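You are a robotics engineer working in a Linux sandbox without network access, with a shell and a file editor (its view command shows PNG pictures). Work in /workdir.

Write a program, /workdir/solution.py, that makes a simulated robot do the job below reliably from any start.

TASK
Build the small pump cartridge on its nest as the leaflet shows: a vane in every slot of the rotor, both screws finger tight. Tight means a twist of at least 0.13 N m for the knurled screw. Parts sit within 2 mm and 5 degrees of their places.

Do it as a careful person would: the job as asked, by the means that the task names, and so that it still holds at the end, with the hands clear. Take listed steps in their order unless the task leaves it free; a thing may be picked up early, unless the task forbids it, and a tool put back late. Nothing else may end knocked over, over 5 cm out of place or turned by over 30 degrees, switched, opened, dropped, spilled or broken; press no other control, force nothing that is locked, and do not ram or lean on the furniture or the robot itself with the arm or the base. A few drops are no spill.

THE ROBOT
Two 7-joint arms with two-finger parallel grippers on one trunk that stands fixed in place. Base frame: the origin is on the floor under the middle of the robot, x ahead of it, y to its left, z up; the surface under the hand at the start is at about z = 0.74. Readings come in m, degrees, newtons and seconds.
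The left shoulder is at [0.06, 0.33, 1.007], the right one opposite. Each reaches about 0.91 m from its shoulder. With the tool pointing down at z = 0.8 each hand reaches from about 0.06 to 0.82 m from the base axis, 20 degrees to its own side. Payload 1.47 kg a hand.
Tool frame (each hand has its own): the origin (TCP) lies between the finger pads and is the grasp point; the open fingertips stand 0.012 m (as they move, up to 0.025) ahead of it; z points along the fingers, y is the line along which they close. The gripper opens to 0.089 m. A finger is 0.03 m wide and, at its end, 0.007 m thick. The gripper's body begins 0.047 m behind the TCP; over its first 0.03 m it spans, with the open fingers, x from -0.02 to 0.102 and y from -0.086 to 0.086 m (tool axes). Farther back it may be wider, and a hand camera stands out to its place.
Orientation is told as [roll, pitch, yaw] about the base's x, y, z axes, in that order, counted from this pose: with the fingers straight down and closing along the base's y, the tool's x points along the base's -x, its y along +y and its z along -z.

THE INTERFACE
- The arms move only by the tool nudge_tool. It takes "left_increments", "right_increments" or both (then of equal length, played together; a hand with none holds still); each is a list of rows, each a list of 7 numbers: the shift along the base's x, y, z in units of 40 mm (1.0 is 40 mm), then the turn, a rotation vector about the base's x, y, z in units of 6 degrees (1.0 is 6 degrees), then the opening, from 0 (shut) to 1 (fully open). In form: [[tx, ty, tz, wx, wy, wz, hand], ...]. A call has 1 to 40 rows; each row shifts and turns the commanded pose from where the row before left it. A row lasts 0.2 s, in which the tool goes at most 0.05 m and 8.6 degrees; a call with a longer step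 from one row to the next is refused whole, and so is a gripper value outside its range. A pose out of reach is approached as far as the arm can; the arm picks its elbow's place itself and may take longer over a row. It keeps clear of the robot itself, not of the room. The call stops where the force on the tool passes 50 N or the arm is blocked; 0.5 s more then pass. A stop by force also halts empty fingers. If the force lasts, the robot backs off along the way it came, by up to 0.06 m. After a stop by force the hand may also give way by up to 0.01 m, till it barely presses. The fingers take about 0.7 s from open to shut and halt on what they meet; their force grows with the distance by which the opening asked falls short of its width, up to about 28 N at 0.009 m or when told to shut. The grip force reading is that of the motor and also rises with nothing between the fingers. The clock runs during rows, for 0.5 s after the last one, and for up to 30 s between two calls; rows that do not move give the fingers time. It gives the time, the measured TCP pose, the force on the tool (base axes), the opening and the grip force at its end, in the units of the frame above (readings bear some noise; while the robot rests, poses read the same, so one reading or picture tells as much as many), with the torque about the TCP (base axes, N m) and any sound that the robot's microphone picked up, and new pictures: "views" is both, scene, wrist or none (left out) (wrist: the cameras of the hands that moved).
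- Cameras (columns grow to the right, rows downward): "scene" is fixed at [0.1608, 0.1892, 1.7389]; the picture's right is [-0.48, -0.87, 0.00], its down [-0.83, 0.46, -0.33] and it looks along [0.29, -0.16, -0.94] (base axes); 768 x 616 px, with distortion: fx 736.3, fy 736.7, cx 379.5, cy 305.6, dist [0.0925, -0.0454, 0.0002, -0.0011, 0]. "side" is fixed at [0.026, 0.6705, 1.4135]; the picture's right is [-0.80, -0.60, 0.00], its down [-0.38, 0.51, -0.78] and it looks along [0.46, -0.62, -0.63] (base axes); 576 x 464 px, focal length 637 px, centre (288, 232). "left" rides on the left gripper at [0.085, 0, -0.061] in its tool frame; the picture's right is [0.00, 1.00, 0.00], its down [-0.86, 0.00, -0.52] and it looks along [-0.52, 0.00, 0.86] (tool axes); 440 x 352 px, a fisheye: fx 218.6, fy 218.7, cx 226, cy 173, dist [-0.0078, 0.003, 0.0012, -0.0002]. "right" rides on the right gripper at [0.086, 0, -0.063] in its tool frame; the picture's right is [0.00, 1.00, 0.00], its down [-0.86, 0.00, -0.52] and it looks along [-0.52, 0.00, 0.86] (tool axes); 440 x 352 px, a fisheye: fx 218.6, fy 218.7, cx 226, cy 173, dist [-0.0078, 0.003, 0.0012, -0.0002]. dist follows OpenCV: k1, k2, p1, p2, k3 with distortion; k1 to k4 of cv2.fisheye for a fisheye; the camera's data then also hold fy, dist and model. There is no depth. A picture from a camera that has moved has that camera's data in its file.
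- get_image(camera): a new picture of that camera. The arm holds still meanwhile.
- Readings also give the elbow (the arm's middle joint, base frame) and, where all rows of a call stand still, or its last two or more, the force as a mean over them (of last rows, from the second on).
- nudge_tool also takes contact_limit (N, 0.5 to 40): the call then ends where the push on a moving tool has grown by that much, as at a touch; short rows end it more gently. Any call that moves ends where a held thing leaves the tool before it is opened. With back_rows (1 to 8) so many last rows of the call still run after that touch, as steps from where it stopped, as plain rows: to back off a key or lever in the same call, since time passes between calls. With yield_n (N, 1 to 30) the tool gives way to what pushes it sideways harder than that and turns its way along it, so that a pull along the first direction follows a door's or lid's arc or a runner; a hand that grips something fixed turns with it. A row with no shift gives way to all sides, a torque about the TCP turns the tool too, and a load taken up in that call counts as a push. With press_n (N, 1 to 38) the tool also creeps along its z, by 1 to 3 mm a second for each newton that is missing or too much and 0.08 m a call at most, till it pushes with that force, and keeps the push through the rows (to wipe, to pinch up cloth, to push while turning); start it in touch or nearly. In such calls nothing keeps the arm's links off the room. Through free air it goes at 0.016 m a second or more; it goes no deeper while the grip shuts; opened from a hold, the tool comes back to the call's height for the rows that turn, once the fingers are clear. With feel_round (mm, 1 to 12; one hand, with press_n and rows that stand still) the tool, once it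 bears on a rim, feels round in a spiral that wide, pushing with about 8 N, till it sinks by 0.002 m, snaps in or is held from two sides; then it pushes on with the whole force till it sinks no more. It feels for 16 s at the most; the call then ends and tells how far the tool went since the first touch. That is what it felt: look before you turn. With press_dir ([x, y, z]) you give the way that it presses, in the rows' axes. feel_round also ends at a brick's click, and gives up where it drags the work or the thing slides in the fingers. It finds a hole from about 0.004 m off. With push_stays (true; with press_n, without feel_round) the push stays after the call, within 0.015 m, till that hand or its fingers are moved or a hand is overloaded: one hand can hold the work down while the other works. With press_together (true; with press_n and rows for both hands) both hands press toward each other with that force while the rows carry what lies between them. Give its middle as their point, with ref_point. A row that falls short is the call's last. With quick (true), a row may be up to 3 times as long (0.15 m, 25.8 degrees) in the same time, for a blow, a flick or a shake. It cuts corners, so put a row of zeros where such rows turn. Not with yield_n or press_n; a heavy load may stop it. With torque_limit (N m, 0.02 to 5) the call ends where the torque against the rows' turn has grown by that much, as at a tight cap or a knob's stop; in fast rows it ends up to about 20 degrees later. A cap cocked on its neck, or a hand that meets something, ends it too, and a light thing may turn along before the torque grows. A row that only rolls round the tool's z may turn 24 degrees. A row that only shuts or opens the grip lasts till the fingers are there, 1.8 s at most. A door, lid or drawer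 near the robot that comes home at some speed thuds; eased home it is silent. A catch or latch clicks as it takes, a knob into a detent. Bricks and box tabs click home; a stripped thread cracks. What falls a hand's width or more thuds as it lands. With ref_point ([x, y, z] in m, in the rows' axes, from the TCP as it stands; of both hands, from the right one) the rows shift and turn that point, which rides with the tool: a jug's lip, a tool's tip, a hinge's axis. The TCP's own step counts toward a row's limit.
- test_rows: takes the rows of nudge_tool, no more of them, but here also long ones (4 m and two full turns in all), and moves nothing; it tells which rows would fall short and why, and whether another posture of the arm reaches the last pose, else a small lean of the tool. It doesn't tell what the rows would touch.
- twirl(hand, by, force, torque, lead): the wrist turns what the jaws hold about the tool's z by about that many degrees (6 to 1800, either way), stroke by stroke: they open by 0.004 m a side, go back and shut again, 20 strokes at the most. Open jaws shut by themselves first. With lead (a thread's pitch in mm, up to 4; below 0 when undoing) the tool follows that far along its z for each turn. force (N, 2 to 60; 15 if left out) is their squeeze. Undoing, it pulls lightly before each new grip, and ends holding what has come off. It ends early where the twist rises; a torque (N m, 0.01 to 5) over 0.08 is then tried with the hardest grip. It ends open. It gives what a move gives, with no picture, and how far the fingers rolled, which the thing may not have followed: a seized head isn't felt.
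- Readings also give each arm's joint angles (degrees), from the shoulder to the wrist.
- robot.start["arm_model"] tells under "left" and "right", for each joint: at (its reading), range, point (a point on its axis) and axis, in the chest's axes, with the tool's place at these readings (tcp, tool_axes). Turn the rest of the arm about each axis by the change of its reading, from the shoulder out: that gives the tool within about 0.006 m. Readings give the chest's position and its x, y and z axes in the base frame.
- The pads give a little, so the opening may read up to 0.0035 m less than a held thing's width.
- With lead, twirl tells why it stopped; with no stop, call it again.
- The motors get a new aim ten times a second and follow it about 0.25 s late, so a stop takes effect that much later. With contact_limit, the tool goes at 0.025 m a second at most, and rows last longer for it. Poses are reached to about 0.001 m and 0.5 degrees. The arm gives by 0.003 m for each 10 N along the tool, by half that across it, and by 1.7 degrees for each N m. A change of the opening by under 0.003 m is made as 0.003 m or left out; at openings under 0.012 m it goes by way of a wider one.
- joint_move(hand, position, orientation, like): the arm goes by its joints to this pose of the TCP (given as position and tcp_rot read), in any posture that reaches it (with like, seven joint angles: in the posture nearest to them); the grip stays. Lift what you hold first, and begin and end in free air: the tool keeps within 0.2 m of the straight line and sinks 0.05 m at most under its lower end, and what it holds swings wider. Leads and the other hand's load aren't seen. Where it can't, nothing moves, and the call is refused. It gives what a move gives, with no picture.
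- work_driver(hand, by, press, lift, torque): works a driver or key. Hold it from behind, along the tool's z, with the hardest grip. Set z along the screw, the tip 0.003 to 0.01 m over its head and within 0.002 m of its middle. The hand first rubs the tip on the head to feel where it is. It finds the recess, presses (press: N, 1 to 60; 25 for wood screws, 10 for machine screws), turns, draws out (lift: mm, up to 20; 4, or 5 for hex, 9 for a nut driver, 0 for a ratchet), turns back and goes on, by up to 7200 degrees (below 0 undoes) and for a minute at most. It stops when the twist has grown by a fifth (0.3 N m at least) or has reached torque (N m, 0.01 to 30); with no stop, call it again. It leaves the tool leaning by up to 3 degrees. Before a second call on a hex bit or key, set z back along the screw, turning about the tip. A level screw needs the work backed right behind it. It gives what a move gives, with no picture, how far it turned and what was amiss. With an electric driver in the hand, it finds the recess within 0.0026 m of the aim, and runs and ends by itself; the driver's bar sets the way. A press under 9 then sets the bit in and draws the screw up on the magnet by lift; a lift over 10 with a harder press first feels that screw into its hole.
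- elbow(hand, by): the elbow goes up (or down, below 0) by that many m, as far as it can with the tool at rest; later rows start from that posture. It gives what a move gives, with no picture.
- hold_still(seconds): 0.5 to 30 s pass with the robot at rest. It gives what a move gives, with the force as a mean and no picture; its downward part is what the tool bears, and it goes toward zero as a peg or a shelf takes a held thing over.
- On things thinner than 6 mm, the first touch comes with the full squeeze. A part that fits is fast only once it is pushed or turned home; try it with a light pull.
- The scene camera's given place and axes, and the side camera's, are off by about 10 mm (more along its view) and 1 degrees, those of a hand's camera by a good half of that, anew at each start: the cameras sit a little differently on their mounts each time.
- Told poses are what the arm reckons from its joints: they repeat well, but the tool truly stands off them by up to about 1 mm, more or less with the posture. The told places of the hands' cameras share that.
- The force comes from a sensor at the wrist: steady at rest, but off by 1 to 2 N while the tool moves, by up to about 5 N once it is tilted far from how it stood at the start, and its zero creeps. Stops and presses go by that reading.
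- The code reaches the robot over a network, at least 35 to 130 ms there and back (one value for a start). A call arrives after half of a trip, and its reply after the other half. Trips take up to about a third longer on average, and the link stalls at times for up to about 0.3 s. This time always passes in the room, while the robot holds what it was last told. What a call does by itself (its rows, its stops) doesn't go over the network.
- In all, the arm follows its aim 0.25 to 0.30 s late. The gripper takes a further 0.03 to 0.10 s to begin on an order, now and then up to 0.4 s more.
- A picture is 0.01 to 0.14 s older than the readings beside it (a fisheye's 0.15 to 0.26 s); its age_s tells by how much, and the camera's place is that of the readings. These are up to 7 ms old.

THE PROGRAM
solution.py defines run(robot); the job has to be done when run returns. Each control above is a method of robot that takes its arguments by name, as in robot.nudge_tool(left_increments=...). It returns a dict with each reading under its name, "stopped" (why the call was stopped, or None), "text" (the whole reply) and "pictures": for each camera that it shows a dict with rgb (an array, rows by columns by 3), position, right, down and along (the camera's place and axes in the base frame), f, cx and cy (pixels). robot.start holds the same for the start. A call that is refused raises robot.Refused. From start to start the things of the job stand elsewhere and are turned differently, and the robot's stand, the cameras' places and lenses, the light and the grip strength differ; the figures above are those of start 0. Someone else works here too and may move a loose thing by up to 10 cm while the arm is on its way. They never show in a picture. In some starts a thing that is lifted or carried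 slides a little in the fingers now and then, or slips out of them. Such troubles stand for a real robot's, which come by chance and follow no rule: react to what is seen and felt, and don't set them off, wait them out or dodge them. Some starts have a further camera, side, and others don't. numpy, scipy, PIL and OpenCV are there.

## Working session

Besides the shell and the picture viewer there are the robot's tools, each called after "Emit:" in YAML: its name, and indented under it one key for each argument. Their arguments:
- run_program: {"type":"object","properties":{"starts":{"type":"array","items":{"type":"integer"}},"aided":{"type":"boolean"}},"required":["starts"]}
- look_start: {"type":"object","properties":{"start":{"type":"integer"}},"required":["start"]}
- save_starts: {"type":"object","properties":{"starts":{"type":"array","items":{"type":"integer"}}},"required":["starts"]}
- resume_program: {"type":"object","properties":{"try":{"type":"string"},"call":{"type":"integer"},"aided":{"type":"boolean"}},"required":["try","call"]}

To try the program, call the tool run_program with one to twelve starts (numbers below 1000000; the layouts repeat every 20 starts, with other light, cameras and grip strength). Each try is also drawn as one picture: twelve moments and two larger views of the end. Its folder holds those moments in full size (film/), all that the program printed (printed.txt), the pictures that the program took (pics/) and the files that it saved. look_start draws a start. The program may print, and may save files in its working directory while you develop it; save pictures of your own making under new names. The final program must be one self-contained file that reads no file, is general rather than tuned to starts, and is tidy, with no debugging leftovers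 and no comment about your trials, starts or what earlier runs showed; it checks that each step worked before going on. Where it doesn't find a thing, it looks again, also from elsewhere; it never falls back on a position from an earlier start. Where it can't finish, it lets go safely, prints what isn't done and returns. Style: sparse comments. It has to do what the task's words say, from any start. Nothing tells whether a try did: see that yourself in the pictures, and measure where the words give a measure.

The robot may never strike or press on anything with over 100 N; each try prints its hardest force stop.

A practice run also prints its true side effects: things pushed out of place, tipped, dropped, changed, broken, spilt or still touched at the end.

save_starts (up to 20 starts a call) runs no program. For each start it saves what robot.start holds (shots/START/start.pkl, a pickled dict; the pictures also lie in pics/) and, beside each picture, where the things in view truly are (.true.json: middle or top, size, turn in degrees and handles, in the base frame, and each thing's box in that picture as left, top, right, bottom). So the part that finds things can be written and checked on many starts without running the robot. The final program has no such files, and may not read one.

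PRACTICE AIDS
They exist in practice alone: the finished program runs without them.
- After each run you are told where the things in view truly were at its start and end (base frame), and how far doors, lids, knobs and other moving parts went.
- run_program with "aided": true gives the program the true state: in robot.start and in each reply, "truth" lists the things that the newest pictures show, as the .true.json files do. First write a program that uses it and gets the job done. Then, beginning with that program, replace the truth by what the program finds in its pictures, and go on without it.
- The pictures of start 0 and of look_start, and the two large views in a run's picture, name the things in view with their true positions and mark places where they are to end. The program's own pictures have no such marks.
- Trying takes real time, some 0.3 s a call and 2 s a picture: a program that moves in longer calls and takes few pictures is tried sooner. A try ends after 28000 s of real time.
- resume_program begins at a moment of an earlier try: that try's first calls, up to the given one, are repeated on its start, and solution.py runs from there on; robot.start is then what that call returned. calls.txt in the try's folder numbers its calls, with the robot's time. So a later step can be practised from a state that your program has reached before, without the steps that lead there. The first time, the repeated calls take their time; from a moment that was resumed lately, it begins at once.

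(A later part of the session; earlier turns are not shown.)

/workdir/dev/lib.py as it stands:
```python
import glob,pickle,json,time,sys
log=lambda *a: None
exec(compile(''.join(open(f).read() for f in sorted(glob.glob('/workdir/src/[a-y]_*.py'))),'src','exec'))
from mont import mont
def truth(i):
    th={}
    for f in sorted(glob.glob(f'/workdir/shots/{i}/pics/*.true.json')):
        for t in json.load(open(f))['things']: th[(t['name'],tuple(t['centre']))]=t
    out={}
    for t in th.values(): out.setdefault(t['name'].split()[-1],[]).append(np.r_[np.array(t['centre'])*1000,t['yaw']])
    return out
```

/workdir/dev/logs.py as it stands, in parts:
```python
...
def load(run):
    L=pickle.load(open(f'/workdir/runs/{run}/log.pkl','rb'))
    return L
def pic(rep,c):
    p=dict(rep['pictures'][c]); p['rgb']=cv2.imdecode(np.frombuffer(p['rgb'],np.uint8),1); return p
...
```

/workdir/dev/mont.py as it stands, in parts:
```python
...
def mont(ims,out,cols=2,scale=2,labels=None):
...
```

Emit:
run_program:
  starts: [1,2,3,4,5,6,8,9,10,11,12,13]
  aided: true

```text
start 1: the program ran to its end; ended at 739 s after 366 calls; force stops 0; side effects: none; picture: runs/013_start1/film.png
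truly, at the start (base frame, m): outlet plate middle [0.603, -0.002, 0.75], turned 171.0 degrees; small cam ring middle [0.373, -0.066, 0.752], turned -1.0 degrees; slotted rotor middle [0.563, 0.124, 0.752], turned -102.0 degrees; small vane middle [0.391, -0.155, 0.757], turned -13.0 degrees; small vane middle [0.384, -0.188, 0.757], turned -13.0 degrees; small vane middle [0.376, -0.221, 0.757], turned -13.0 degrees; small vane middle [0.369, -0.254, 0.757], turned -13.0 degrees; small vane middle [0.361, -0.287, 0.757], turned -13.0 degrees; small vane middle [0.43, -0.163, 0.757], turned -13.0 degrees; small vane middle [0.423, -0.196, 0.757], turned -13.0 degrees; small vane middle [0.415, -0.23, 0.757], turned -13.0 degrees; small vane middle [0.408, -0.263, 0.757], turned -13.0 degrees; small vane middle [0.401, -0.296, 0.757], turned -13.0 degrees; inlet cover middle [0.458, 0.204, 0.753], turned 93.0 degrees; short dowel middle [0.601, -0.104, 0.771], turned -115.0 degrees; short dowel middle [0.584, -0.14, 0.771], turned -115.0 degrees
truly, at the end (base frame, m): outlet plate middle [0.5, 0.0, 0.77], turned -90.0 degrees; small cam ring middle [0.5, 0.0, 0.792], turned -90.0 degrees; slotted rotor middle [0.5, 0.0, 0.792], turned -125.0 degrees; small vane middle [0.487, -0.018, 0.792], turned 55.0 degrees; small vane middle [0.512, 0.018, 0.792], turned 54.0 degrees; small vane middle [0.479, -0.007, 0.792], turned 19.0 degrees; small vane middle [0.487, 0.017, 0.792], turned -53.0 degrees; small vane middle [0.513, -0.017, 0.792], turned -53.0 degrees; small vane middle [0.433, -0.175, 0.755], turned 65.0 degrees; inlet cover middle [0.5, 0.0, 0.817], turned 90.0 degrees; short dowel middle [0.535, 0.0, 0.798], turned -89.0 degrees; short dowel middle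 [0.464, 0.0, 0.798], turned -89.0 degrees; knurled screw middle [0.475, 0.025, 0.815], turned -90.0 degrees; knurled screw middle [0.525, -0.025, 0.815], turned -90.0 degrees
 207    STOP stopped in row 8 (right hand): the held thing left the tool; the commanded pose is now the measur
 207 TROUBLE the vane slipped out of the fingers
 217 TROUBLE gave up a vane fell
 real 832 cpu 41

start 2: the program ran to its end; ended at 812 s after 423 calls; force stops 0; side effects: none; picture: runs/013_start2/film.png
truly, at the start (base frame, m): outlet plate middle [0.694, 0.096, 0.75], turned -153.0 degrees; small cam ring middle [0.484, 0.252, 0.752], turned 72.0 degrees; slotted rotor middle [0.508, 0.069, 0.752], turned 98.0 degrees; small vane middle [0.487, -0.042, 0.757], turned -15.0 degrees; small vane middle [0.478, -0.075, 0.757], turned -15.0 degrees; small vane middle [0.469, -0.108, 0.757], turned -15.0 degrees; small vane middle [0.46, -0.14, 0.757], turned -15.0 degrees; small vane middle [0.451, -0.173, 0.757], turned -15.0 degrees; small vane middle [0.525, -0.052, 0.757], turned -15.0 degrees; small vane middle [0.516, -0.085, 0.757], turned -15.0 degrees; small vane middle [0.508, -0.118, 0.757], turned -15.0 degrees; small vane middle [0.499, -0.151, 0.757], turned -15.0 degrees; small vane middle [0.49, -0.184, 0.757], turned -15.0 degrees; inlet cover middle [0.625, 0.36, 0.753], turned 166.0 degrees; short dowel middle [0.612, -0.065, 0.771], turned -88.0 degrees; short dowel middle [0.613, -0.105, 0.771], turned -88.0 degrees
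truly, at the end (base frame, m): outlet plate middle [0.6, 0.1, 0.77], turned -89.0 degrees; small cam ring middle [0.6, 0.1, 0.792], turned 91.0 degrees; slotted rotor middle [0.6, 0.1, 0.792], turned 90.0 degrees; small vane middle [0.613, 0.118, 0.792], turned 54.0 degrees; small vane middle [0.513, -0.023, 0.752], turned 8.0 degrees; small vane middle [0.588, 0.083, 0.792], turned 54.0 degrees; small vane middle [0.622, 0.093, 0.792], turned -18.0 degrees; small vane middle [0.579, 0.093, 0.792], turned 18.0 degrees; small vane middle [0.588, 0.118, 0.792], turned -54.0 degrees; small vane middle [0.614, 0.083, 0.792], turned -54.0 degrees; small vane middle [0.553, -0.009, 0.742], turned 139.0 degrees; small vane middle [0.601, 0.079, 0.792], turned 90.0 degrees; small vane middle [0.6, 0.123, 0.792], turned 90.0 degrees; inlet cover middle [0.6, 0.1, 0.817], turned 91.0 degrees; short dowel middle [0.565, 0.099, 0.797], turned -102.0 degrees; short dowel middle [0.636, 0.101, 0.798], turned -101.0 degrees
 226    STOP stopped in row 13 (left hand): the held thing left the tool; the commanded pose is now the measur
 226 TROUBLE the vane slipped out of the fingers
 236 TROUBLE gave up a vane fell
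 294    STOP stopped in row 11 (left hand): the held thing left the tool; the commanded pose is now the measur
 294 TROUBLE the vane slipped out of the fingers
 304 TROUBLE gave up a vane fell
 real 983 cpu 42

start 3: the program ran to its end; ended at 757 s after 391 calls; force stops 0; side effects: none; picture: runs/013_start3/film.png
truly, at the start (base frame, m): outlet plate middle [0.453, 0.114, 0.75], turned -148.0 degrees; small cam ring middle [0.672, 0.435, 0.752], turned -93.0 degrees; slotted rotor middle [0.67, -0.104, 0.752], turned 150.0 degrees; small vane middle [0.39, -0.036, 0.757], turned 11.0 degrees; small vane middle [0.397, -0.069, 0.757], turned 11.0 degrees; small vane middle [0.403, -0.103, 0.757], turned 11.0 degrees; small vane middle [0.409, -0.136, 0.757], turned 11.0 degrees; small vane middle [0.416, -0.169, 0.757], turned 11.0 degrees; small vane middle [0.429, -0.028, 0.757], turned 11.0 degrees; small vane middle [0.436, -0.062, 0.757], turned 11.0 degrees; small vane middle [0.442, -0.095, 0.757], turned 11.0 degrees; small vane middle [0.449, -0.129, 0.757], turned 11.0 degrees; small vane middle [0.455, -0.162, 0.757], turned 11.0 degrees; inlet cover middle [0.645, 0.153, 0.753], turned 31.0 degrees; short dowel middle [0.544, -0.096, 0.771], turned -79.0 degrees; short dowel middle [0.551, -0.136, 0.771], turned -79.0 degrees
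truly, at the end (base frame, m): outlet plate middle [0.55, 0.1, 0.77], turned -90.0 degrees; small cam ring middle [0.55, 0.1, 0.792], turned -91.0 degrees; slotted rotor middle [0.55, 0.1, 0.792], turned 162.0 degrees; small vane middle [0.563, 0.118, 0.792], turned 54.0 degrees; small vane middle [0.55, 0.122, 0.792], turned 90.0 degrees; small vane middle [0.55, 0.077, 0.792], turned 90.0 degrees; small vane middle [0.563, 0.083, 0.792], turned -54.0 degrees; small vane middle [0.537, 0.118, 0.792], turned -55.0 degrees; small vane middle [0.572, 0.093, 0.792], turned -19.0 degrees; small vane middle [0.53, 0.094, 0.792], turned 19.0 degrees; small vane middle [0.442, -0.095, 0.757], turned 11.0 degrees; small vane middle [0.53, 0.107, 0.792], turned -18.0 degrees; small vane middle [0.538, 0.083, 0.792], turned 54.0 degrees; inlet cover middle [0.55, 0.1, 0.817], turned -90.0 degrees; short dowel middle [0.515, 0.1, 0.798], turned -97.0 degrees; short dowel middle [0.586, 0.1, 0.798], turned -90.0 degrees
 121    STOP stopped in row 5 (left hand): the held thing left the tool; the commanded pose is now the measure
 121 TROUBLE the ring slipped out of the fingers
 158    STOP stopped in row 2 (right hand): the held thing left the tool; the commanded pose is now the measur
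 288    STOP stopped in row 5 (right hand): the held thing left the tool; the commanded pose is now the measur
 288 TROUBLE the vane slipped out of the fingers
 298 TROUBLE gave up a vane fell
 real 847 cpu 42

start 4: the program ran to its end; ended at 528 s after 237 calls; force stops 0; side effects: none; picture: runs/013_start4/film.png
truly, at the start (base frame, m): outlet plate middle [0.676, 0.41, 0.75], turned -60.0 degrees; small cam ring middle [0.535, 0.366, 0.752], turned 56.0 degrees; slotted rotor middle [0.501, 0.093, 0.752], turned 118.0 degrees; small vane middle [0.576, -0.108, 0.757], turned -27.0 degrees; small vane middle [0.561, -0.138, 0.757], turned -27.0 degrees; small vane middle [0.545, -0.169, 0.757], turned -27.0 degrees; small vane middle [0.53, -0.199, 0.757], turned -27.0 degrees; small vane middle [0.514, -0.229, 0.757], turned -27.0 degrees; small vane middle [0.612, -0.126, 0.757], turned -27.0 degrees; small vane middle [0.596, -0.157, 0.757], turned -27.0 degrees; small vane middle [0.581, -0.187, 0.757], turned -27.0 degrees; small vane middle [0.565, -0.217, 0.757], turned -27.0 degrees; small vane middle [0.55, -0.247, 0.757], turned -27.0 degrees; inlet cover middle [0.523, 0.2, 0.753], turned -85.0 degrees; short dowel middle [0.711, 0.001, 0.771], turned -103.0 degrees; short dowel middle [0.702, -0.038, 0.771], turned -103.0 degrees
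truly, at the end (base frame, m): outlet plate middle [0.6, 0.049, 0.77], turned -90.0 degrees; small cam ring middle [0.6, 0.049, 0.792], turned 91.0 degrees; slotted rotor middle [0.6, 0.05, 0.792], turned 126.0 degrees; small vane middle [0.576, -0.109, 0.757], turned -27.0 degrees; small vane middle [0.56, -0.139, 0.757], turned -27.0 degrees; small vane middle [0.545, -0.169, 0.757], turned -27.0 degrees; small vane middle [0.529, -0.199, 0.757], turned -27.0 degrees; small vane middle [0.514, -0.23, 0.757], turned -27.0 degrees; small vane middle [0.613, 0.033, 0.792], turned -54.0 degrees; small vane middle [0.587, 0.067, 0.792], turned -53.0 degrees; small vane middle [0.58, -0.188, 0.757], turned -28.0 degrees; small vane middle [0.601, -0.005, 0.75], turned -72.0 degrees; small vane middle [0.549, -0.248, 0.757], turned -27.0 degrees; inlet cover middle [0.523, 0.2, 0.753], turned -85.0 degrees; short dowel middle [0.564, 0.049, 0.797], turned -92.0 degrees; short dowel middle [0.635, 0.05, 0.797], turned -90.0 degrees
le "solution.py", line 1071, in build
    self.find_dropped(self.active, part)
    ~~~~~~~~~~~~~~~~~^^^^^^^^^^^^^^^^^^^
  File "solution.py", line 1183, in g
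    return f(self, *a, **k)
  File "solution.py", line 1112, in find_dropped
    self.overlook(part.pose, winding)
    ~~~~~~~~~~~~~^^^^^^^^^^^^^^^^^^^^
  File "solution.py", line 804, in overlook
    self.travel(arm, spot, OPEN)
    ~~~~~~~~~~~^^^^^^^^^^^^^^^^^
  File "solution.py", line 707, in travel
    raise Trouble(f"the {arm.side} hand did not get where it was sent")
<run_path>.Trouble: the right hand did not get where it was sent

 195    STOP stopped in row 7 (right hand): the held thing left the tool; the commanded pose is now the measur
 195 TROUBLE the vane slipped out of the fingers
 205 TROUBLE gave up a vane fell
 213 TROUBLE the right hand did not get where it was sent
 230    STOP stopped in row 16 (right hand): the held thing left the tool; the commanded pose is now the measu
 230 TROUBLE the vane slipped out of the fingers
 237 TROUBLE gave up the right hand did not get where it was sent
 real 556 cpu 36

start 5: the program ran to its end; ended at 808 s after 418 calls; force stops 0; side effects: none; picture: runs/013_start5/film.png
truly, at the start (base frame, m): outlet plate middle [0.587, 0.167, 0.75], turned -97.0 degrees; small cam ring middle [0.516, 0.385, 0.752], turned -107.0 degrees; slotted rotor middle [0.759, 0.097, 0.752], turned 96.0 degrees; small vane middle [0.561, -0.038, 0.757], turned -18.0 degrees; small vane middle [0.55, -0.07, 0.757], turned -18.0 degrees; small vane middle [0.54, -0.103, 0.757], turned -18.0 degrees; small vane middle [0.53, -0.135, 0.757], turned -18.0 degrees; small vane middle [0.52, -0.168, 0.757], turned -18.0 degrees; small vane middle [0.599, -0.05, 0.757], turned -18.0 degrees; small vane middle [0.589, -0.082, 0.757], turned -18.0 degrees; small vane middle [0.578, -0.115, 0.757], turned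 -18.0 degrees; small vane middle [0.568, -0.147, 0.757], turned -18.0 degrees; small vane middle [0.558, -0.18, 0.757], turned -18.0 degrees; inlet cover middle [0.688, 0.323, 0.753], turned -50.0 degrees; short dowel middle [0.683, -0.057, 0.771], turned -62.0 degrees; short dowel middle [0.702, -0.093, 0.771], turned -62.0 degrees
truly, at the end (base frame, m): outlet plate middle [0.65, 0.05, 0.77], turned -92.0 degrees; small cam ring middle [0.65, 0.05, 0.792], turned -92.0 degrees; slotted rotor middle [0.65, 0.05, 0.792], turned 91.0 degrees; small vane middle [0.663, 0.067, 0.792], turned 55.0 degrees; small vane middle [0.636, 0.03, 0.792], turned 55.0 degrees; small vane middle [0.63, 0.056, 0.792], turned -17.0 degrees; small vane middle [0.67, 0.057, 0.792], turned 19.0 degrees; small vane middle [0.63, 0.043, 0.792], turned 17.0 degrees; small vane middle [0.637, 0.067, 0.792], turned -53.0 degrees; small vane middle [0.663, 0.033, 0.792], turned -53.0 degrees; small vane middle [0.65, 0.072, 0.792], turned 91.0 degrees; small vane middle [0.651, 0.028, 0.792], turned -89.0 degrees; small vane middle [0.672, 0.043, 0.792], turned -18.0 degrees; inlet cover middle [0.65, 0.05, 0.817], turned -93.0 degrees; short dowel middle [0.615, 0.051, 0.798], turned -23.0 degrees; short dowel middle [0.686, 0.048, 0.798], turned -3.0 degrees
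 215    STOP stopped in row 2 (left hand): the held thing left the tool; the commanded pose is now the measure
 343    STOP stopped in row 2 (left hand): the held thing left the tool; the commanded pose is now the measure
 real 1023 cpu 41

start 6: the program ran to its end; ended at 740 s after 382 calls; force stops 0; side effects: none; picture: runs/013_start6/film.png
truly, at the start (base frame, m): outlet plate middle [0.632, 0.242, 0.75], turned -45.0 degrees; small cam ring middle [0.596, 0.382, 0.752], turned 95.0 degrees; slotted rotor middle [0.486, 0.162, 0.752], turned -64.0 degrees; small vane middle [0.434, -0.075, 0.757], turned 1.0 degrees; small vane middle [0.435, -0.109, 0.757], turned 1.0 degrees; small vane middle [0.435, -0.143, 0.757], turned 1.0 degrees; small vane middle [0.436, -0.177, 0.757], turned 1.0 degrees; small vane middle [0.437, -0.211, 0.757], turned 1.0 degrees; small vane middle [0.474, -0.074, 0.757], turned 1.0 degrees; small vane middle [0.475, -0.108, 0.757], turned 1.0 degrees; small vane middle [0.475, -0.142, 0.757], turned 1.0 degrees; small vane middle [0.476, -0.176, 0.757], turned 1.0 degrees; small vane middle [0.477, -0.21, 0.757], turned 1.0 degrees; inlet cover middle [0.643, 0.043, 0.753], turned -135.0 degrees; short dowel middle [0.65, -0.129, 0.771], turned -75.0 degrees; short dowel middle [0.661, -0.168, 0.771], turned -75.0 degrees
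truly, at the end (base frame, m): outlet plate middle [0.55, 0.05, 0.77], turned -92.0 degrees; small cam ring middle [0.55, 0.05, 0.792], turned 88.0 degrees; slotted rotor middle [0.55, 0.05, 0.792], turned -55.0 degrees; small vane middle [0.551, 0.071, 0.792], turned 89.0 degrees; small vane middle [0.538, 0.068, 0.792], turned -55.0 degrees; small vane middle [0.441, -0.14, 0.755], turned -86.0 degrees; small vane middle [0.562, 0.033, 0.792], turned -55.0 degrees; small vane middle [0.55, 0.029, 0.792], turned 89.0 degrees; small vane middle [0.529, 0.044, 0.792], turned 17.0 degrees; small vane middle [0.53, 0.057, 0.792], turned -19.0 degrees; small vane middle [0.57, 0.043, 0.792], turned -19.0 degrees; small vane middle [0.537, 0.032, 0.792], turned 53.0 degrees; small vane middle [0.563, 0.067, 0.792], turned 52.0 degrees; inlet cover middle [0.55, 0.05, 0.817], turned -92.0 degrees; short dowel middle [0.585, 0.049, 0.798], turned -65.0 degrees; short dowel middle [0.514, 0.051, 0.798], turned -2.0 degrees
 197    STOP stopped in row 6 (left hand): the held thing left the tool; the commanded pose is now the measure
 197 TROUBLE the vane slipped out of the fingers
 207 TROUBLE gave up a vane fell
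 real 829 cpu 41

start 8: the program ran to its end; ended at 757 s after 395 calls; force stops 0; side effects: none; picture: runs/013_start8/film.png
truly, at the start (base frame, m): outlet plate middle [0.552, 0.072, 0.75], turned -97.0 degrees; small cam ring middle [0.518, 0.368, 0.752], turned 151.0 degrees; slotted rotor middle [0.586, 0.178, 0.752], turned -12.0 degrees; small vane middle [0.506, -0.062, 0.757], turned -3.0 degrees; small vane middle [0.504, -0.096, 0.757], turned -3.0 degrees; small vane middle [0.502, -0.13, 0.757], turned -3.0 degrees; small vane middle [0.5, -0.164, 0.757], turned -3.0 degrees; small vane middle [0.498, -0.198, 0.757], turned -3.0 degrees; small vane middle [0.546, -0.065, 0.757], turned -3.0 degrees; small vane middle [0.544, -0.099, 0.757], turned -3.0 degrees; small vane middle [0.542, -0.133, 0.757], turned -3.0 degrees; small vane middle [0.54, -0.167, 0.757], turned -3.0 degrees; small vane middle [0.538, -0.2, 0.757], turned -3.0 degrees; inlet cover middle [0.681, 0.404, 0.753], turned 132.0 degrees; short dowel middle [0.661, -0.143, 0.771], turned -61.0 degrees; short dowel middle [0.68, -0.178, 0.771], turned -61.0 degrees
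truly, at the end (base frame, m): outlet plate middle [0.65, 0.049, 0.77], turned -91.0 degrees; small cam ring middle [0.65, 0.049, 0.792], turned 89.0 degrees; slotted rotor middle [0.651, 0.05, 0.792], turned -18.0 degrees; small vane middle [0.663, 0.067, 0.792], turned 54.0 degrees; small vane middle [0.671, 0.043, 0.792], turned -19.0 degrees; small vane middle [0.671, 0.056, 0.792], turned 17.0 degrees; small vane middle [0.63, 0.057, 0.792], turned -18.0 degrees; small vane middle [0.63, 0.043, 0.792], turned 18.0 degrees; small vane middle [0.663, 0.032, 0.792], turned -55.0 degrees; small vane middle [0.65, 0.028, 0.792], turned 90.0 degrees; small vane middle [0.638, 0.067, 0.792], turned -54.0 degrees; small vane middle [0.651, 0.072, 0.792], turned 90.0 degrees; small vane middle [0.637, 0.032, 0.792], turned 54.0 degrees; inlet cover middle [0.65, 0.049, 0.817], turned 89.0 degrees; short dowel middle [0.614, 0.05, 0.798], turned -31.0 degrees; short dowel middle [0.685, 0.049, 0.798], turned -2.0 degrees
 real 891 cpu 40

start 9: the program ran to its end; ended at 688 s after 358 calls; force stops 0; side effects: none; picture: runs/013_start9/film.png
truly, at the start (base frame, m): outlet plate middle [0.395, 0.063, 0.75], turned 179.0 degrees; small cam ring middle [0.487, 0.429, 0.752], turned -41.0 degrees; slotted rotor middle [0.477, 0.161, 0.752], turned -159.0 degrees; small vane middle [0.366, -0.127, 0.757], turned 9.0 degrees; small vane middle [0.372, -0.161, 0.757], turned 9.0 degrees; small vane middle [0.377, -0.195, 0.757], turned 9.0 degrees; small vane middle [0.383, -0.228, 0.757], turned 9.0 degrees; small vane middle [0.388, -0.262, 0.757], turned 9.0 degrees; small vane middle [0.406, -0.121, 0.757], turned 9.0 degrees; small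 vane middle [0.411, -0.154, 0.757], turned 9.0 degrees; small vane middle [0.417, -0.188, 0.757], turned 9.0 degrees; small vane middle [0.422, -0.222, 0.757], turned 9.0 degrees; small vane middle [0.428, -0.255, 0.757], turned 9.0 degrees; inlet cover middle [0.562, 0.274, 0.753], turned -105.0 degrees; short dowel middle [0.509, -0.068, 0.771], turned -71.0 degrees; short dowel middle [0.521, -0.106, 0.771], turned -71.0 degrees
truly, at the end (base frame, m): outlet plate middle [0.5, 0.05, 0.77], turned -89.0 degrees; small cam ring middle [0.5, 0.05, 0.792], turned -89.0 degrees; slotted rotor middle [0.5, 0.05, 0.792], turned 163.0 degrees; small vane middle [0.513, 0.068, 0.792], turned 55.0 degrees; small vane middle [0.5, 0.072, 0.792], turned 91.0 degrees; small vane middle [0.487, 0.068, 0.792], turned 127.0 degrees; small vane middle [0.513, 0.033, 0.792], turned 127.0 degrees; small vane middle [0.477, 0.042, 0.792], turned 19.0 degrees; small vane middle [0.479, 0.057, 0.792], turned -17.0 degrees; small vane middle [0.522, 0.058, 0.792], turned 19.0 degrees; small vane middle [0.521, 0.044, 0.792], turned -17.0 degrees; inlet cover middle [0.5, 0.05, 0.817], turned -88.0 degrees; short dowel middle [0.464, 0.049, 0.797], turned -87.0 degrees; short dowel middle [0.535, 0.051, 0.798], turned -89.0 degrees; knurled screw middle [0.475, 0.074, 0.815], turned -57.0 degrees; knurled screw middle [0.525, 0.026, 0.815], turned -60.0 degrees
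 real 774 cpu 40

start 10: the program ran to its end; ended at 764 s after 386 calls; force stops 0; side effects: none; picture: runs/013_start10/film.png
truly, at the start (base frame, m): outlet plate middle [0.484, 0.199, 0.75], turned -40.0 degrees; small cam ring middle [0.618, 0.227, 0.752], turned 158.0 degrees; slotted rotor middle [0.52, 0.029, 0.752], turned 64.0 degrees; small vane middle [0.525, -0.098, 0.757], turned 8.0 degrees; small vane middle [0.53, -0.132, 0.757], turned 8.0 degrees; small vane middle [0.534, -0.166, 0.757], turned 8.0 degrees; small vane middle [0.539, -0.199, 0.757], turned 8.0 degrees; small vane middle [0.543, -0.233, 0.757], turned 8.0 degrees; small vane middle [0.565, -0.093, 0.757], turned 8.0 degrees; small vane middle [0.569, -0.127, 0.757], turned 8.0 degrees; small vane middle [0.574, -0.16, 0.757], turned 8.0 degrees; small vane middle [0.578, -0.194, 0.757], turned 8.0 degrees; small vane middle [0.583, -0.228, 0.757], turned 8.0 degrees; inlet cover middle [0.667, 0.398, 0.753], turned 82.0 degrees; short dowel middle [0.649, -0.032, 0.771], turned -61.0 degrees; short dowel middle [0.668, -0.067, 0.771], turned -61.0 degrees
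truly, at the end (base frame, m): outlet plate middle [0.6, 0.1, 0.77], turned -90.0 degrees; small cam ring middle [0.6, 0.1, 0.792], turned 90.0 degrees; slotted rotor middle [0.6, 0.1, 0.792], turned 90.0 degrees; inlet cover middle [0.6, 0.101, 0.817], turned 90.0 degrees; short dowel middle [0.564, 0.1, 0.798], turned -30.0 degrees; short dowel middle [0.635, 0.1, 0.797], turned 0.0 degrees; knurled screw middle [0.575, 0.125, 0.815], turned -30.0 degrees; knurled screw middle [0.625, 0.075, 0.815], turned -30.0 degrees
 real 838 cpu 39

start 11: the program ran to its end; ended at 690 s after 365 calls; force stops 0; side effects: none; picture: runs/013_start11/film.png
truly, at the start (base frame, m): outlet plate middle [0.434, -0.022, 0.75], turned -144.0 degrees; small cam ring middle [0.511, 0.348, 0.752], turned -6.0 degrees; slotted rotor middle [0.679, 0.255, 0.752], turned 133.0 degrees; small vane middle [0.481, -0.162, 0.757], turned 5.0 degrees; small vane middle [0.485, -0.196, 0.757], turned 5.0 degrees; small vane middle [0.488, -0.23, 0.757], turned 5.0 degrees; small vane middle [0.491, -0.264, 0.757], turned 5.0 degrees; small vane middle [0.494, -0.297, 0.757], turned 5.0 degrees; small vane middle [0.521, -0.158, 0.757], turned 5.0 degrees; small vane middle [0.524, -0.192, 0.757], turned 5.0 degrees; small vane middle [0.528, -0.226, 0.757], turned 5.0 degrees; small vane middle [0.531, -0.26, 0.757], turned 5.0 degrees; small vane middle [0.534, -0.294, 0.757], turned 5.0 degrees; inlet cover middle [0.432, 0.18, 0.753], turned 173.0 degrees; short dowel middle [0.607, -0.109, 0.771], turned -87.0 degrees; short dowel middle [0.608, -0.149, 0.771], turned -87.0 degrees
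truly, at the end (base frame, m): outlet plate middle [0.55, 0.0, 0.77], turned -90.0 degrees; small cam ring middle [0.55, 0.0, 0.792], turned -90.0 degrees; slotted rotor middle [0.55, 0.0, 0.792], turned 89.0 degrees; small vane middle [0.563, 0.017, 0.792], turned 54.0 degrees; small vane middle [0.55, 0.021, 0.792], turned 90.0 degrees; small vane middle [0.537, 0.018, 0.792], turned -54.0 degrees; small vane middle [0.549, -0.022, 0.792], turned 89.0 degrees; small vane middle [0.562, -0.018, 0.792], turned -55.0 degrees; small vane middle [0.57, 0.006, 0.792], turned 17.0 degrees; small vane middle [0.529, -0.006, 0.792], turned 17.0 degrees; small vane middle [0.53, 0.007, 0.792], turned -19.0 degrees; small vane middle [0.57, -0.007, 0.792], turned -18.0 degrees; small vane middle [0.537, -0.017, 0.792], turned 54.0 degrees; inlet cover middle [0.55, -0.001, 0.817], turned 90.0 degrees; short dowel middle [0.585, -0.001, 0.798], turned -90.0 degrees; short dowel middle [0.514, 0.0, 0.798], turned -91.0 degrees
 real 775 cpu 40

start 12: the program ran to its end; ended at 768 s after 404 calls; force stops 0; side effects: none; picture: runs/013_start12/film.png
truly, at the start (base frame, m): outlet plate middle [0.39, 0.141, 0.75], turned -109.0 degrees; small cam ring middle [0.421, 0.378, 0.752], turned -28.0 degrees; slotted rotor middle [0.546, 0.039, 0.752], turned 130.0 degrees; small vane middle [0.324, -0.172, 0.757], turned 26.0 degrees; small vane middle [0.339, -0.202, 0.757], turned 26.0 degrees; small vane middle [0.354, -0.233, 0.757], turned 26.0 degrees; small vane middle [0.369, -0.263, 0.757], turned 26.0 degrees; small vane middle [0.383, -0.294, 0.757], turned 26.0 degrees; small vane middle [0.36, -0.154, 0.757], turned 26.0 degrees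; small vane middle [0.375, -0.185, 0.757], turned 26.0 degrees; small vane middle [0.39, -0.215, 0.757], turned 26.0 degrees; small vane middle [0.405, -0.246, 0.757], turned 26.0 degrees; small vane middle [0.419, -0.276, 0.757], turned 26.0 degrees; inlet cover middle [0.555, 0.302, 0.753], turned -52.0 degrees; short dowel middle [0.515, -0.148, 0.771], turned -87.0 degrees; short dowel middle [0.516, -0.188, 0.771], turned -87.0 degrees
truly, at the end (base frame, m): outlet plate middle [0.45, 0.0, 0.77], turned -90.0 degrees; small cam ring middle [0.449, -0.001, 0.792], turned -90.0 degrees; slotted rotor middle [0.45, 0.0, 0.792], turned 126.0 degrees; small vane middle [0.324, -0.173, 0.757], turned 26.0 degrees; small vane middle [0.464, 0.019, 0.792], turned 54.0 degrees; small vane middle [0.463, -0.017, 0.792], turned 127.0 degrees; small vane middle [0.45, 0.021, 0.792], turned 90.0 degrees; small vane middle [0.437, 0.018, 0.792], turned 126.0 degrees; small vane middle [0.43, -0.007, 0.792], turned 17.0 degrees; small vane middle [0.429, 0.007, 0.792], turned -17.0 degrees; small vane middle [0.471, -0.006, 0.792], turned -17.0 degrees; small vane middle [0.438, -0.017, 0.792], turned 54.0 degrees; small vane middle [0.45, -0.021, 0.792], turned 90.0 degrees; inlet cover middle [0.45, 0.0, 0.817], turned -90.0 degrees; short dowel middle [0.485, -0.001, 0.797], turned -89.0 degrees; short dowel middle [0.414, 0.0, 0.798], turned -90.0 degrees
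  40    STOP stopped in row 5 (left hand): the held thing left the tool; the commanded pose is now the measure
  40 TROUBLE the plate slipped out of the fingers
 248    STOP stopped in row 7 (right hand): the held thing left the tool; the commanded pose is now the measur
 248 TROUBLE the vane slipped out of the fingers
 258 TROUBLE gave up a vane fell
 real 829 cpu 40

start 13: the program ran to its end; ended at 762 s after 396 calls; force stops 0; side effects: none; picture: runs/013_start13/film.png
truly, at the start (base frame, m): outlet plate middle [0.445, 0.118, 0.75], turned 126.0 degrees; small cam ring middle [0.416, 0.269, 0.752], turned -20.0 degrees; slotted rotor middle [0.584, 0.05, 0.752], turned -26.0 degrees; small vane middle [0.39, -0.092, 0.757], turned 17.0 degrees; small vane middle [0.4, -0.124, 0.757], turned 17.0 degrees; small vane middle [0.41, -0.157, 0.757], turned 17.0 degrees; small vane middle [0.421, -0.189, 0.757], turned 17.0 degrees; small vane middle [0.431, -0.222, 0.757], turned 17.0 degrees; small vane middle [0.428, -0.08, 0.757], turned 17.0 degrees; small vane middle [0.439, -0.112, 0.757], turned 17.0 degrees; small vane middle [0.449, -0.145, 0.757], turned 17.0 degrees; small vane middle [0.459, -0.177, 0.757], turned 17.0 degrees; small vane middle [0.469, -0.21, 0.757], turned 17.0 degrees; inlet cover middle [0.566, 0.313, 0.753], turned 79.0 degrees; short dowel middle [0.547, -0.155, 0.771], turned -68.0 degrees; short dowel middle [0.562, -0.192, 0.771], turned -68.0 degrees
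truly, at the end (base frame, m): outlet plate middle [0.5, 0.0, 0.77], turned 89.0 degrees; small cam ring middle [0.499, 0.0, 0.792], turned -91.0 degrees; slotted rotor middle [0.5, 0.0, 0.792], turned -19.0 degrees; small vane middle [0.513, 0.017, 0.792], turned 52.0 degrees; small vane middle [0.5, 0.021, 0.792], turned 88.0 degrees; small vane middle [0.487, 0.018, 0.792], turned -56.0 degrees; small vane middle [0.499, -0.022, 0.792], turned 88.0 degrees; small vane middle [0.512, -0.018, 0.792], turned -56.0 degrees; small vane middle [0.521, 0.006, 0.792], turned 16.0 degrees; small vane middle [0.479, -0.006, 0.792], turned 15.0 degrees; small vane middle [0.52, -0.008, 0.792], turned -20.0 degrees; small vane middle [0.48, 0.007, 0.792], turned -20.0 degrees; small vane middle [0.487, -0.017, 0.792], turned 52.0 degrees; inlet cover middle [0.5, 0.0, 0.817], turned 88.0 degrees; short dowel middle [0.464, 0.0, 0.798], turned -31.0 degrees; short dowel middle [0.535, -0.001, 0.798], turned -3.0 degrees
 real 850 cpu 41
```

```bash
cd /workdir; for s in 1 2 3 4 5 6 8 9 10 11 12 13; do echo == $s; grep -h -E -B1 "STOP|TROUBLE|dropped at|fell|felt|stuck|down [123]" runs/013_start$s/log.txt | grep -v -E "^--|over|  push|# find" | cut -c1-130; done
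```

```text
== 1
 127 down 1 [-0.1   0.06  2.56  0.15] [-0.3 -0.4 -4.7]
 205 grip 3.6 [-0.2  0.4  0.3] [-0.   -0.48 -0.02  0.2   0.1  -0.02]
 207    STOP stopped in row 8 (right hand): the held thing left the tool; the commanded pose is now the measured one
 207 TROUBLE the vane slipped out of the fingers
 208 dropped at [ 431.  -201.   857.1] [{'name': 'small vane', 'centre': [0.391, -0.153, 0.757], 'size': [0.011, 0.004, 0.024], 'y
 215 fell [([0.433, -0.176, 0.755], 65.0, 90)]
 217 TROUBLE gave up a vane fell
== 2
  86 down 1 [0.33 0.43 7.5  0.12] [-1.9 -3.   6.5]
  87 felt [ 0.91  0.05 -0.5   0.02] [-0.6 -0.6  1.5]
 168 down 1 [ 0.66  0.43 15.13 -0.2 ] [-3.   2.1  0.3]
 195 down 1 [ 0.49 -0.24 18.1   0.18] [-0.2 -0.2  0.2]
 196 felt [ 1.59  1.45 15.1  -0.42] [ 0.8 -1.5  0.3]
 224 grip 3.6 [ 0.  -0.1  0.4] [ 0.51 -0.66 -0.22  0.    0.1  -0.03]
 226    STOP stopped in row 13 (left hand): the held thing left the tool; the commanded pose is now the measured one
 226 TROUBLE the vane slipped out of the fingers
 227 dropped at [561.3  -6.1 857. ] [{'name': 'small vane', 'centre': [0.486, -0.043, 0.757], 'size': [0.011, 0.004, 0.024], 'yaw'
 234 fell [([0.553, -0.009, 0.742], 139.0, 90)]
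 236 TROUBLE gave up a vane fell
 292 grip 3.6 [-0.1  0.   0.3] [ 0.45  0.12  0.18  0.1  -0.1   0.1 ]
 294    STOP stopped in row 11 (left hand): the held thing left the tool; the commanded pose is now the measured one
 294 TROUBLE the vane slipped out of the fingers
 295 dropped at [541.4  14.3 877.7] [{'name': 'small vane', 'centre': [0.613, 0.118, 0.792], 'size': [0.011, 0.004, 0.024], 'yaw':
 302 fell [([0.553, -0.009, 0.742], 139.0, 90)]
 304 TROUBLE gave up a vane fell
== 3
  86 down 1 [ 0.17 -0.27  2.5   0.05] [-0.5  0.5 -0.4]
 120 held ring 0.57 [-0.    0.5  -0.25 -0.02 -1.    0.05] y 0.5
 121    STOP stopped in row 5 (left hand): the held thing left the tool; the commanded pose is now the measured one
 121 TROUBLE the ring slipped out of the fingers
 122 dropped at [672.  434.4 853.5] [{'name': 'small cam ring', 'centre': [0.668, 0.435, 0.752], 'size': [0.083, 0.083, 0.024], 'y
 156 seated [-0.46  0.17 13.75 -0.11] [ 3.   1.5 -4. ]
 158    STOP stopped in row 2 (right hand): the held thing left the tool; the commanded pose is now the measured one
 286 grip 3.7 [-0.5  0.4 -0.3] [-0.38 -0.51  0.48  0.1   0.2  -0.11]
 288    STOP stopped in row 5 (right hand): the held thing left the tool; the commanded pose is now the measured one
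 288 TROUBLE the vane slipped out of the fingers
 289 dropped at [450.3 -92.8 872.4] [{'name': 'small vane', 'centre': [0.563, 0.117, 0.792], 'size': [0.011, 0.004, 0.024], 'yaw':
 296 fell []
 298 TROUBLE gave up a vane fell
== 4
  57 down 1 [ 0.13 -0.29  6.79  0.25] [-2.9  1.2 -1.3]
  58 felt [-0.11 -0.87 -1.62  1.15] [ 1.9 -0.3 -3.5]
 194 grip 3.6 [-0.2 -0.6 -0.2] [ 0.29  0.02 -0.72 -0.1  -0.    0.19]
 195    STOP stopped in row 7 (right hand): the held thing left the tool; the commanded pose is now the measured one
 195 TROUBLE the vane slipped out of the fingers
 196 dropped at [ 580.5 -187.8  799.1] [{'name': 'small vane', 'centre': [0.576, -0.109, 0.757], 'size': [0.011, 0.004, 0.024], 'y
 203 fell []
 205 TROUBLE gave up a vane fell
 210 grip 3.6 [-0.3 -0.7 -0.2] [ 0.23  0.39  0.28  0.1  -0.1  -0.06]
 213 TROUBLE the right hand did not get where it was sent
 228 grip 3.6 [-0.2 -0.8 -0.2] [ 0.21 -0.07  0.18 -0.1  -0.1  -0.27]
 230    STOP stopped in row 16 (right hand): the held thing left the tool; the commanded pose is now the measured one
 230 TROUBLE the vane slipped out of the fingers
 231 dropped at [596.   42.4 866.4] [{'name': 'small vane', 'centre': [0.576, -0.109, 0.757], 'size': [0.011, 0.004, 0.024], 'yaw'
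 237 TROUBLE gave up the right hand did not get where it was sent
== 5
  95 down 1 [-0.52 -0.55  7.1  -0.2 ] [-2.  -1.4  5.4]
  96 felt [-0.62  0.33 -2.3   1.2 ] [-2.5 -1.7  7.7]
 137 down 1 [-0.09 -0.04  7.59 -0.07] [-2.5 -1.4  6.4]
 138 felt [-0.02 -1.   -0.36 -0.  ] [0.3 1.1 1. ]
 213 down 1 [-0.51 -0.14 14.8   0.08] [-0.8  0.   2.1]
 213 seated [-0.23 -0.14 14.8   0.08] [-0.8  0.   2.1]
 215    STOP stopped in row 2 (left hand): the held thing left the tool; the commanded pose is now the measured one
 341 seated [ 0.56 -0.49 15.    0.16] [ 0.8 -0.2  0.2]
 343    STOP stopped in row 2 (left hand): the held thing left the tool; the commanded pose is now the measured one
== 6
  80 down 1 [-0.57 -0.06  3.2   0.06] [-0.1 -0.2 -0.1]
 195 grip 3.5 [-0.6 -0.3  0.2] [ 0.17 -0.05  0.68 -0.2  -0.    0.13]
 197    STOP stopped in row 6 (left hand): the held thing left the tool; the commanded pose is now the measured one
 197 TROUBLE the vane slipped out of the fingers
 198 dropped at [ 435.1 -141.9  877.5] [{'name': 'small vane', 'centre': [0.434, -0.074, 0.757], 'size': [0.011, 0.004, 0.024], 'y
 205 fell [([0.441, -0.139, 0.755], -86.0, 90)]
 207 TROUBLE gave up a vane fell
== 8
 208 down 1 [-0.55 -0.35 23.5  -0.23] [-0.4  0.4  0.3]
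 209 felt [ 1.44  0.06 13.7  -0.53] [ 0.4 -0.2  0.4]
 236 down 1 [-0.43  0.41 13.5  -0.03] [ 0.   0.  -0.5]
== 9
== 10
  90 down 1 [-0.11  0.37  6.9   0.23] [-2.3 -1.7  5.8]
  91 felt [ 0.68 -0.04 -0.8   0.03] [ 0.4 -1.   1.1]
== 11
== 12
  39 grip 83.5 [ 0.4 -0.5 -0.3] [ 1.03  0.22  0.71  0.1  -0.   -0.28]
  40    STOP stopped in row 5 (left hand): the held thing left the tool; the commanded pose is now the measured one
  40 TROUBLE the plate slipped out of the fingers
  41 dropped at [392.5 140.5 785.6] [{'name': 'outlet plate', 'centre': [0.39, 0.141, 0.75], 'size': [0.079, 0.083, 0.021], 'yaw':
 247 grip 3.6 [0.  0.  0.3] [-0.04  0.15  0.58 -0.1  -0.1   0.17]
 248    STOP stopped in row 7 (right hand): the held thing left the tool; the commanded pose is now the measured one
 248 TROUBLE the vane slipped out of the fingers
 249 dropped at [ 324.8 -172.9  800.1] [{'name': 'small vane', 'centre': [0.324, -0.173, 0.757], 'size': [0.011, 0.004, 0.024], 'y
 256 fell []
 258 TROUBLE gave up a vane fell
 361 down 1 [ 0.02  0.13  3.38 -0.04] [-0.6  0.3 -5.3]
== 13
```

```bash
cd /workdir/dev; cat > drops.py <<'E'
from logs import *
import re
ims=[];lab=[]
for run in sys.argv[2:]:
    L=load(run)
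    for line in open(f'../runs/{run}/log.txt'):
        m=re.match(r'\s*(\d+) # find_dropped (\w+)',line)
        if m and m[2]=='vane':
            i=int(m[1]); k=0
            for j in range(i,min(i+9,len(L))):
                for c in L[j][2]['pictures']:
                    if c!='scene' and k<3: ims.append(np.ascontiguousarray(pic(L[j][2],c)['rgb'][...,::-1])); lab.append(f'{run} {j}'); k+=1
            while k<3: ims.append(np.zeros((352,440,3),np.uint8)); lab.append(''); k+=1
mont(ims,sys.argv[1],3,1.5,lab)
E
python3 drops.py ../v/a.png 013_start1 013_start2; python3 drops.py ../v/b.png 013_start4 013_start6
```

```text
Traceback (most recent call last):
  File "/workdir/dev/drops.py", line 14, in <module>
    mont(ims,sys.argv[1],3,1.5,lab)
    ~~~~^^^^^^^^^^^^^^^^^^^^^^^^^^^
  File "/workdir/dev/mont.py", line 12, in mont
    H=max(a.shape[0] for a in r);W=max(a.shape[1] for a in r)
ValueError: max() iterable argument is empty
Traceback (most recent call last):
  File "/workdir/dev/drops.py", line 14, in <module>
    mont(ims,sys.argv[1],3,1.5,lab)
    ~~~~^^^^^^^^^^^^^^^^^^^^^^^^^^^
  File "/workdir/dev/mont.py", line 12, in mont
    H=max(a.shape[0] for a in r);W=max(a.shape[1] for a in r)
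ValueError: max() iterable argument is empty
```

View /workdir/v/a.png

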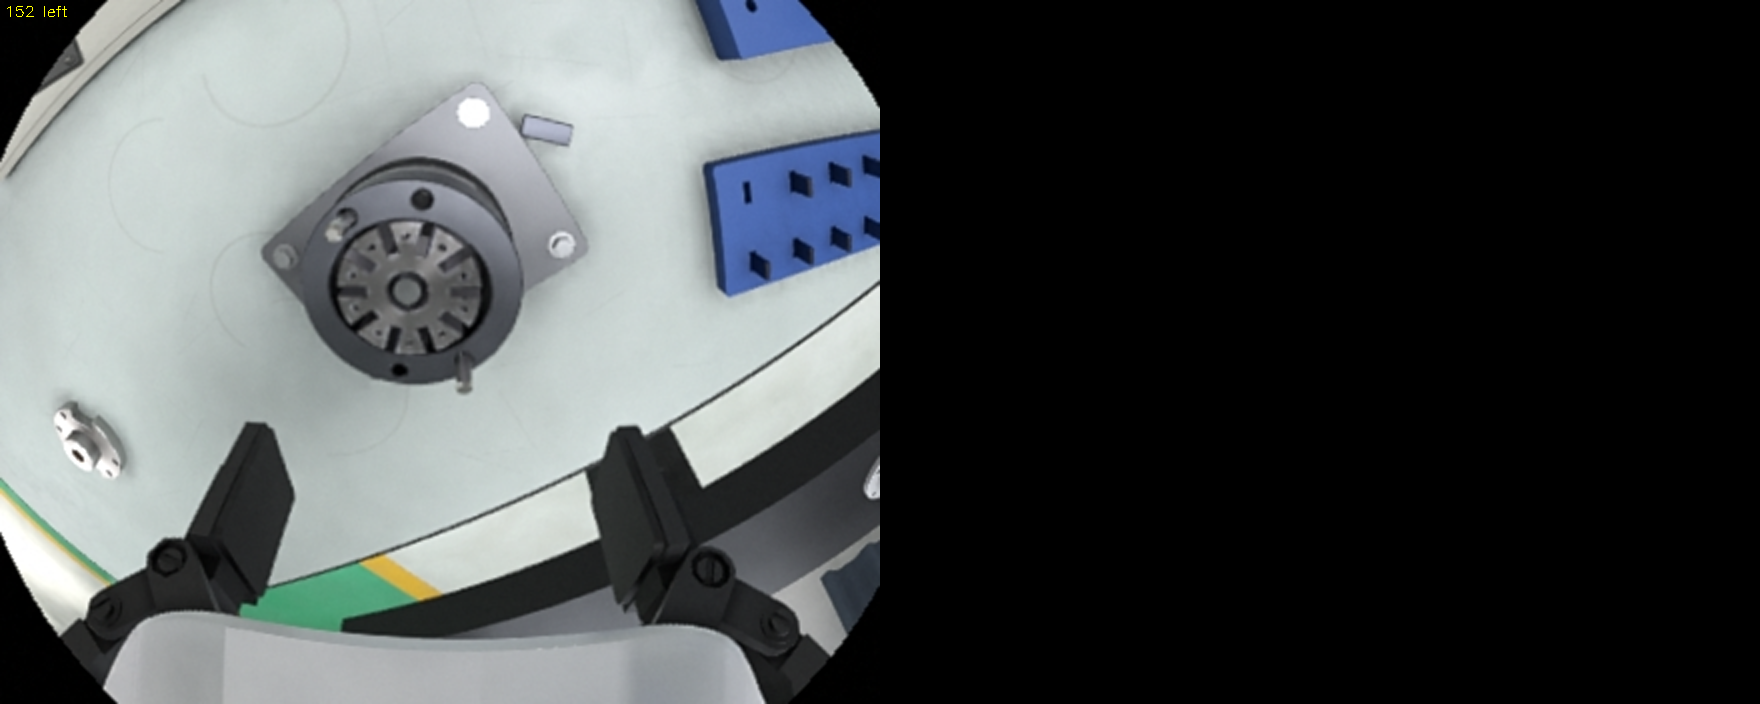

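View /workdir/v/b.png

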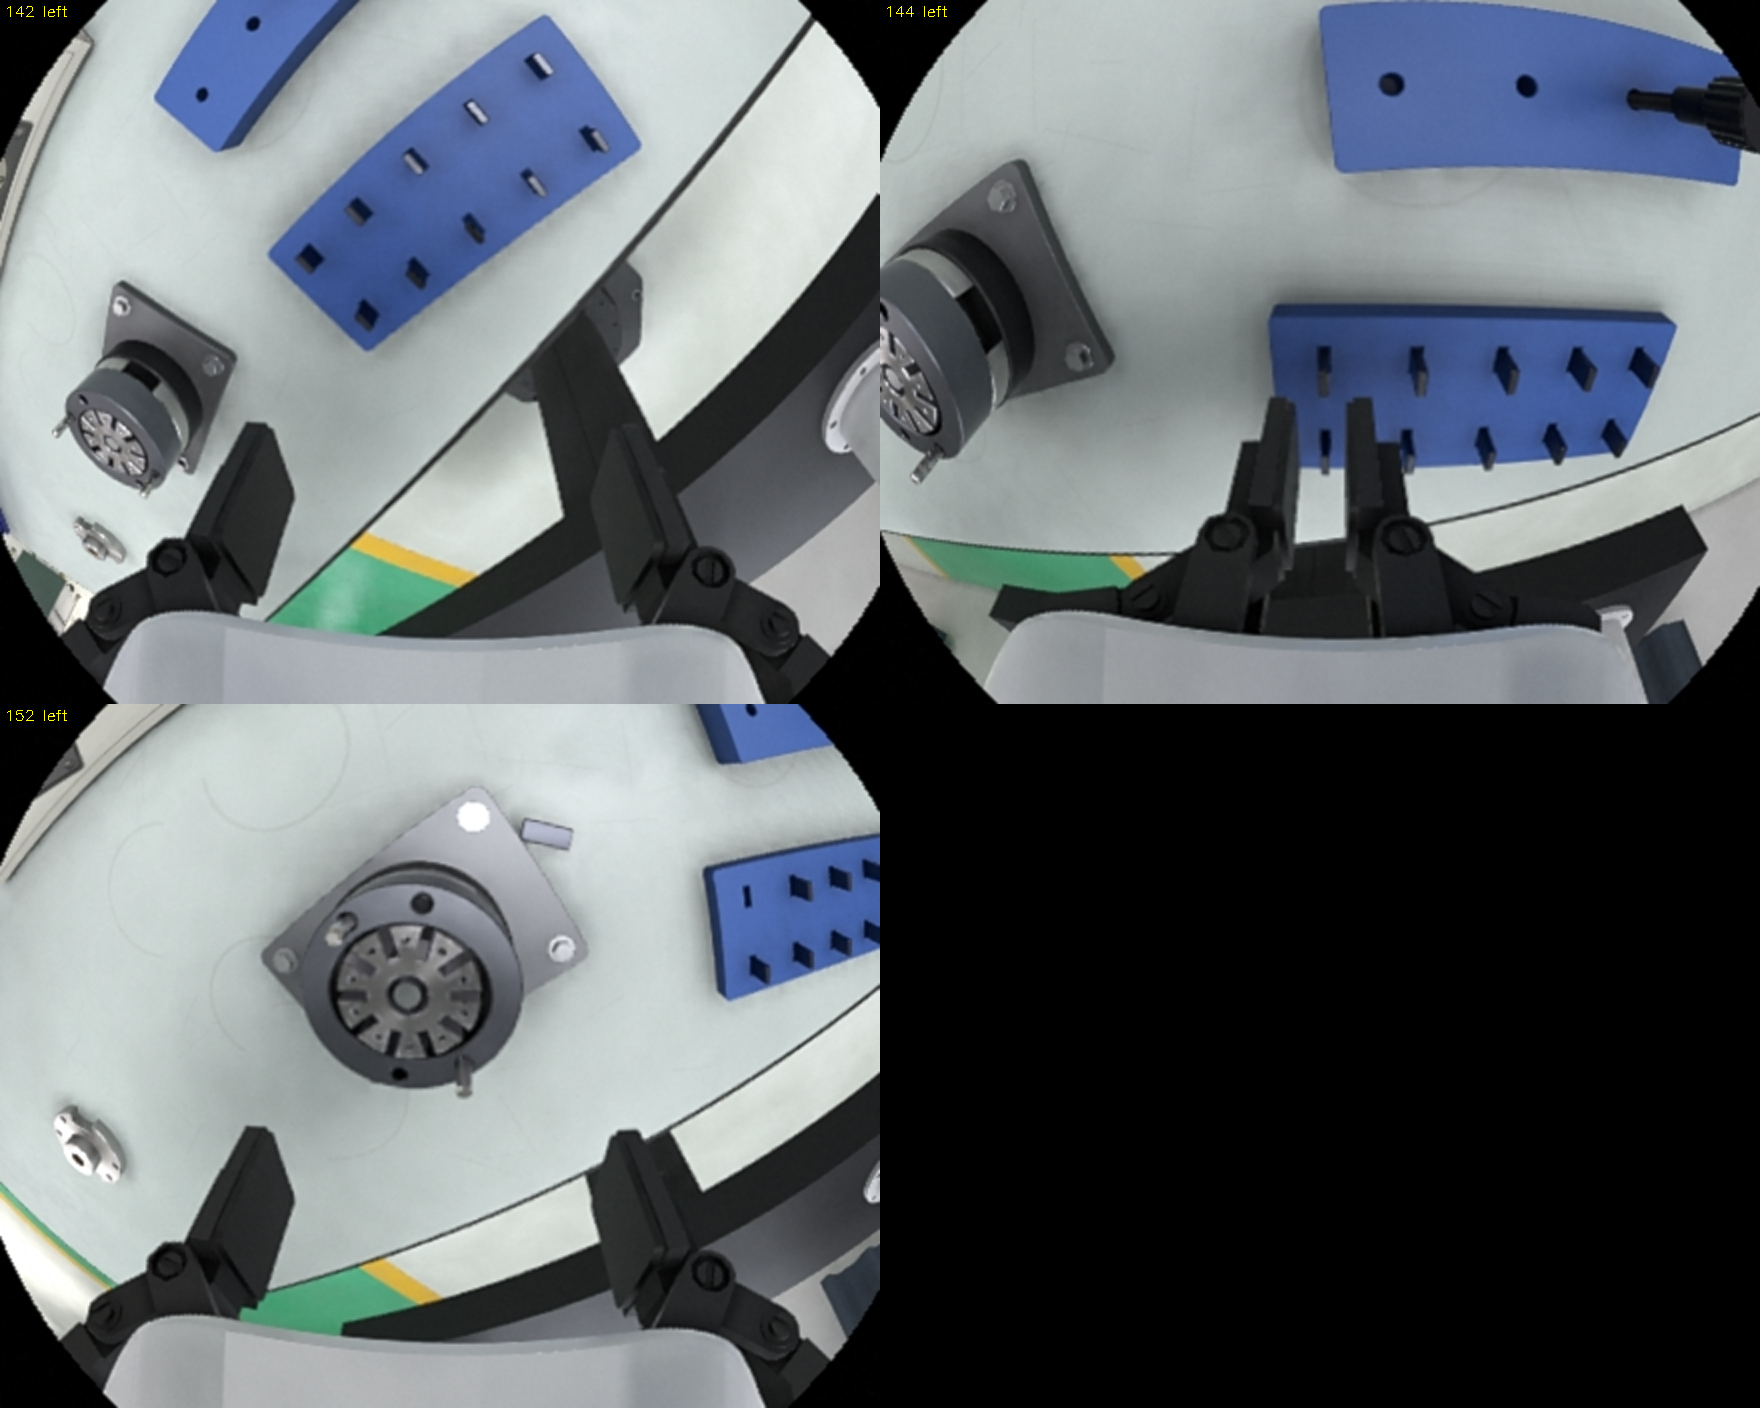

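```bash
cd /workdir/dev; sed -i 's/# find_dropped (/# find_dropped +(/' drops.py; python3 drops.py ../v/a.png 013_start1 013_start2; python3 drops.py ../v/b.png 013_start4 013_start6
```

```text
(no output)
```

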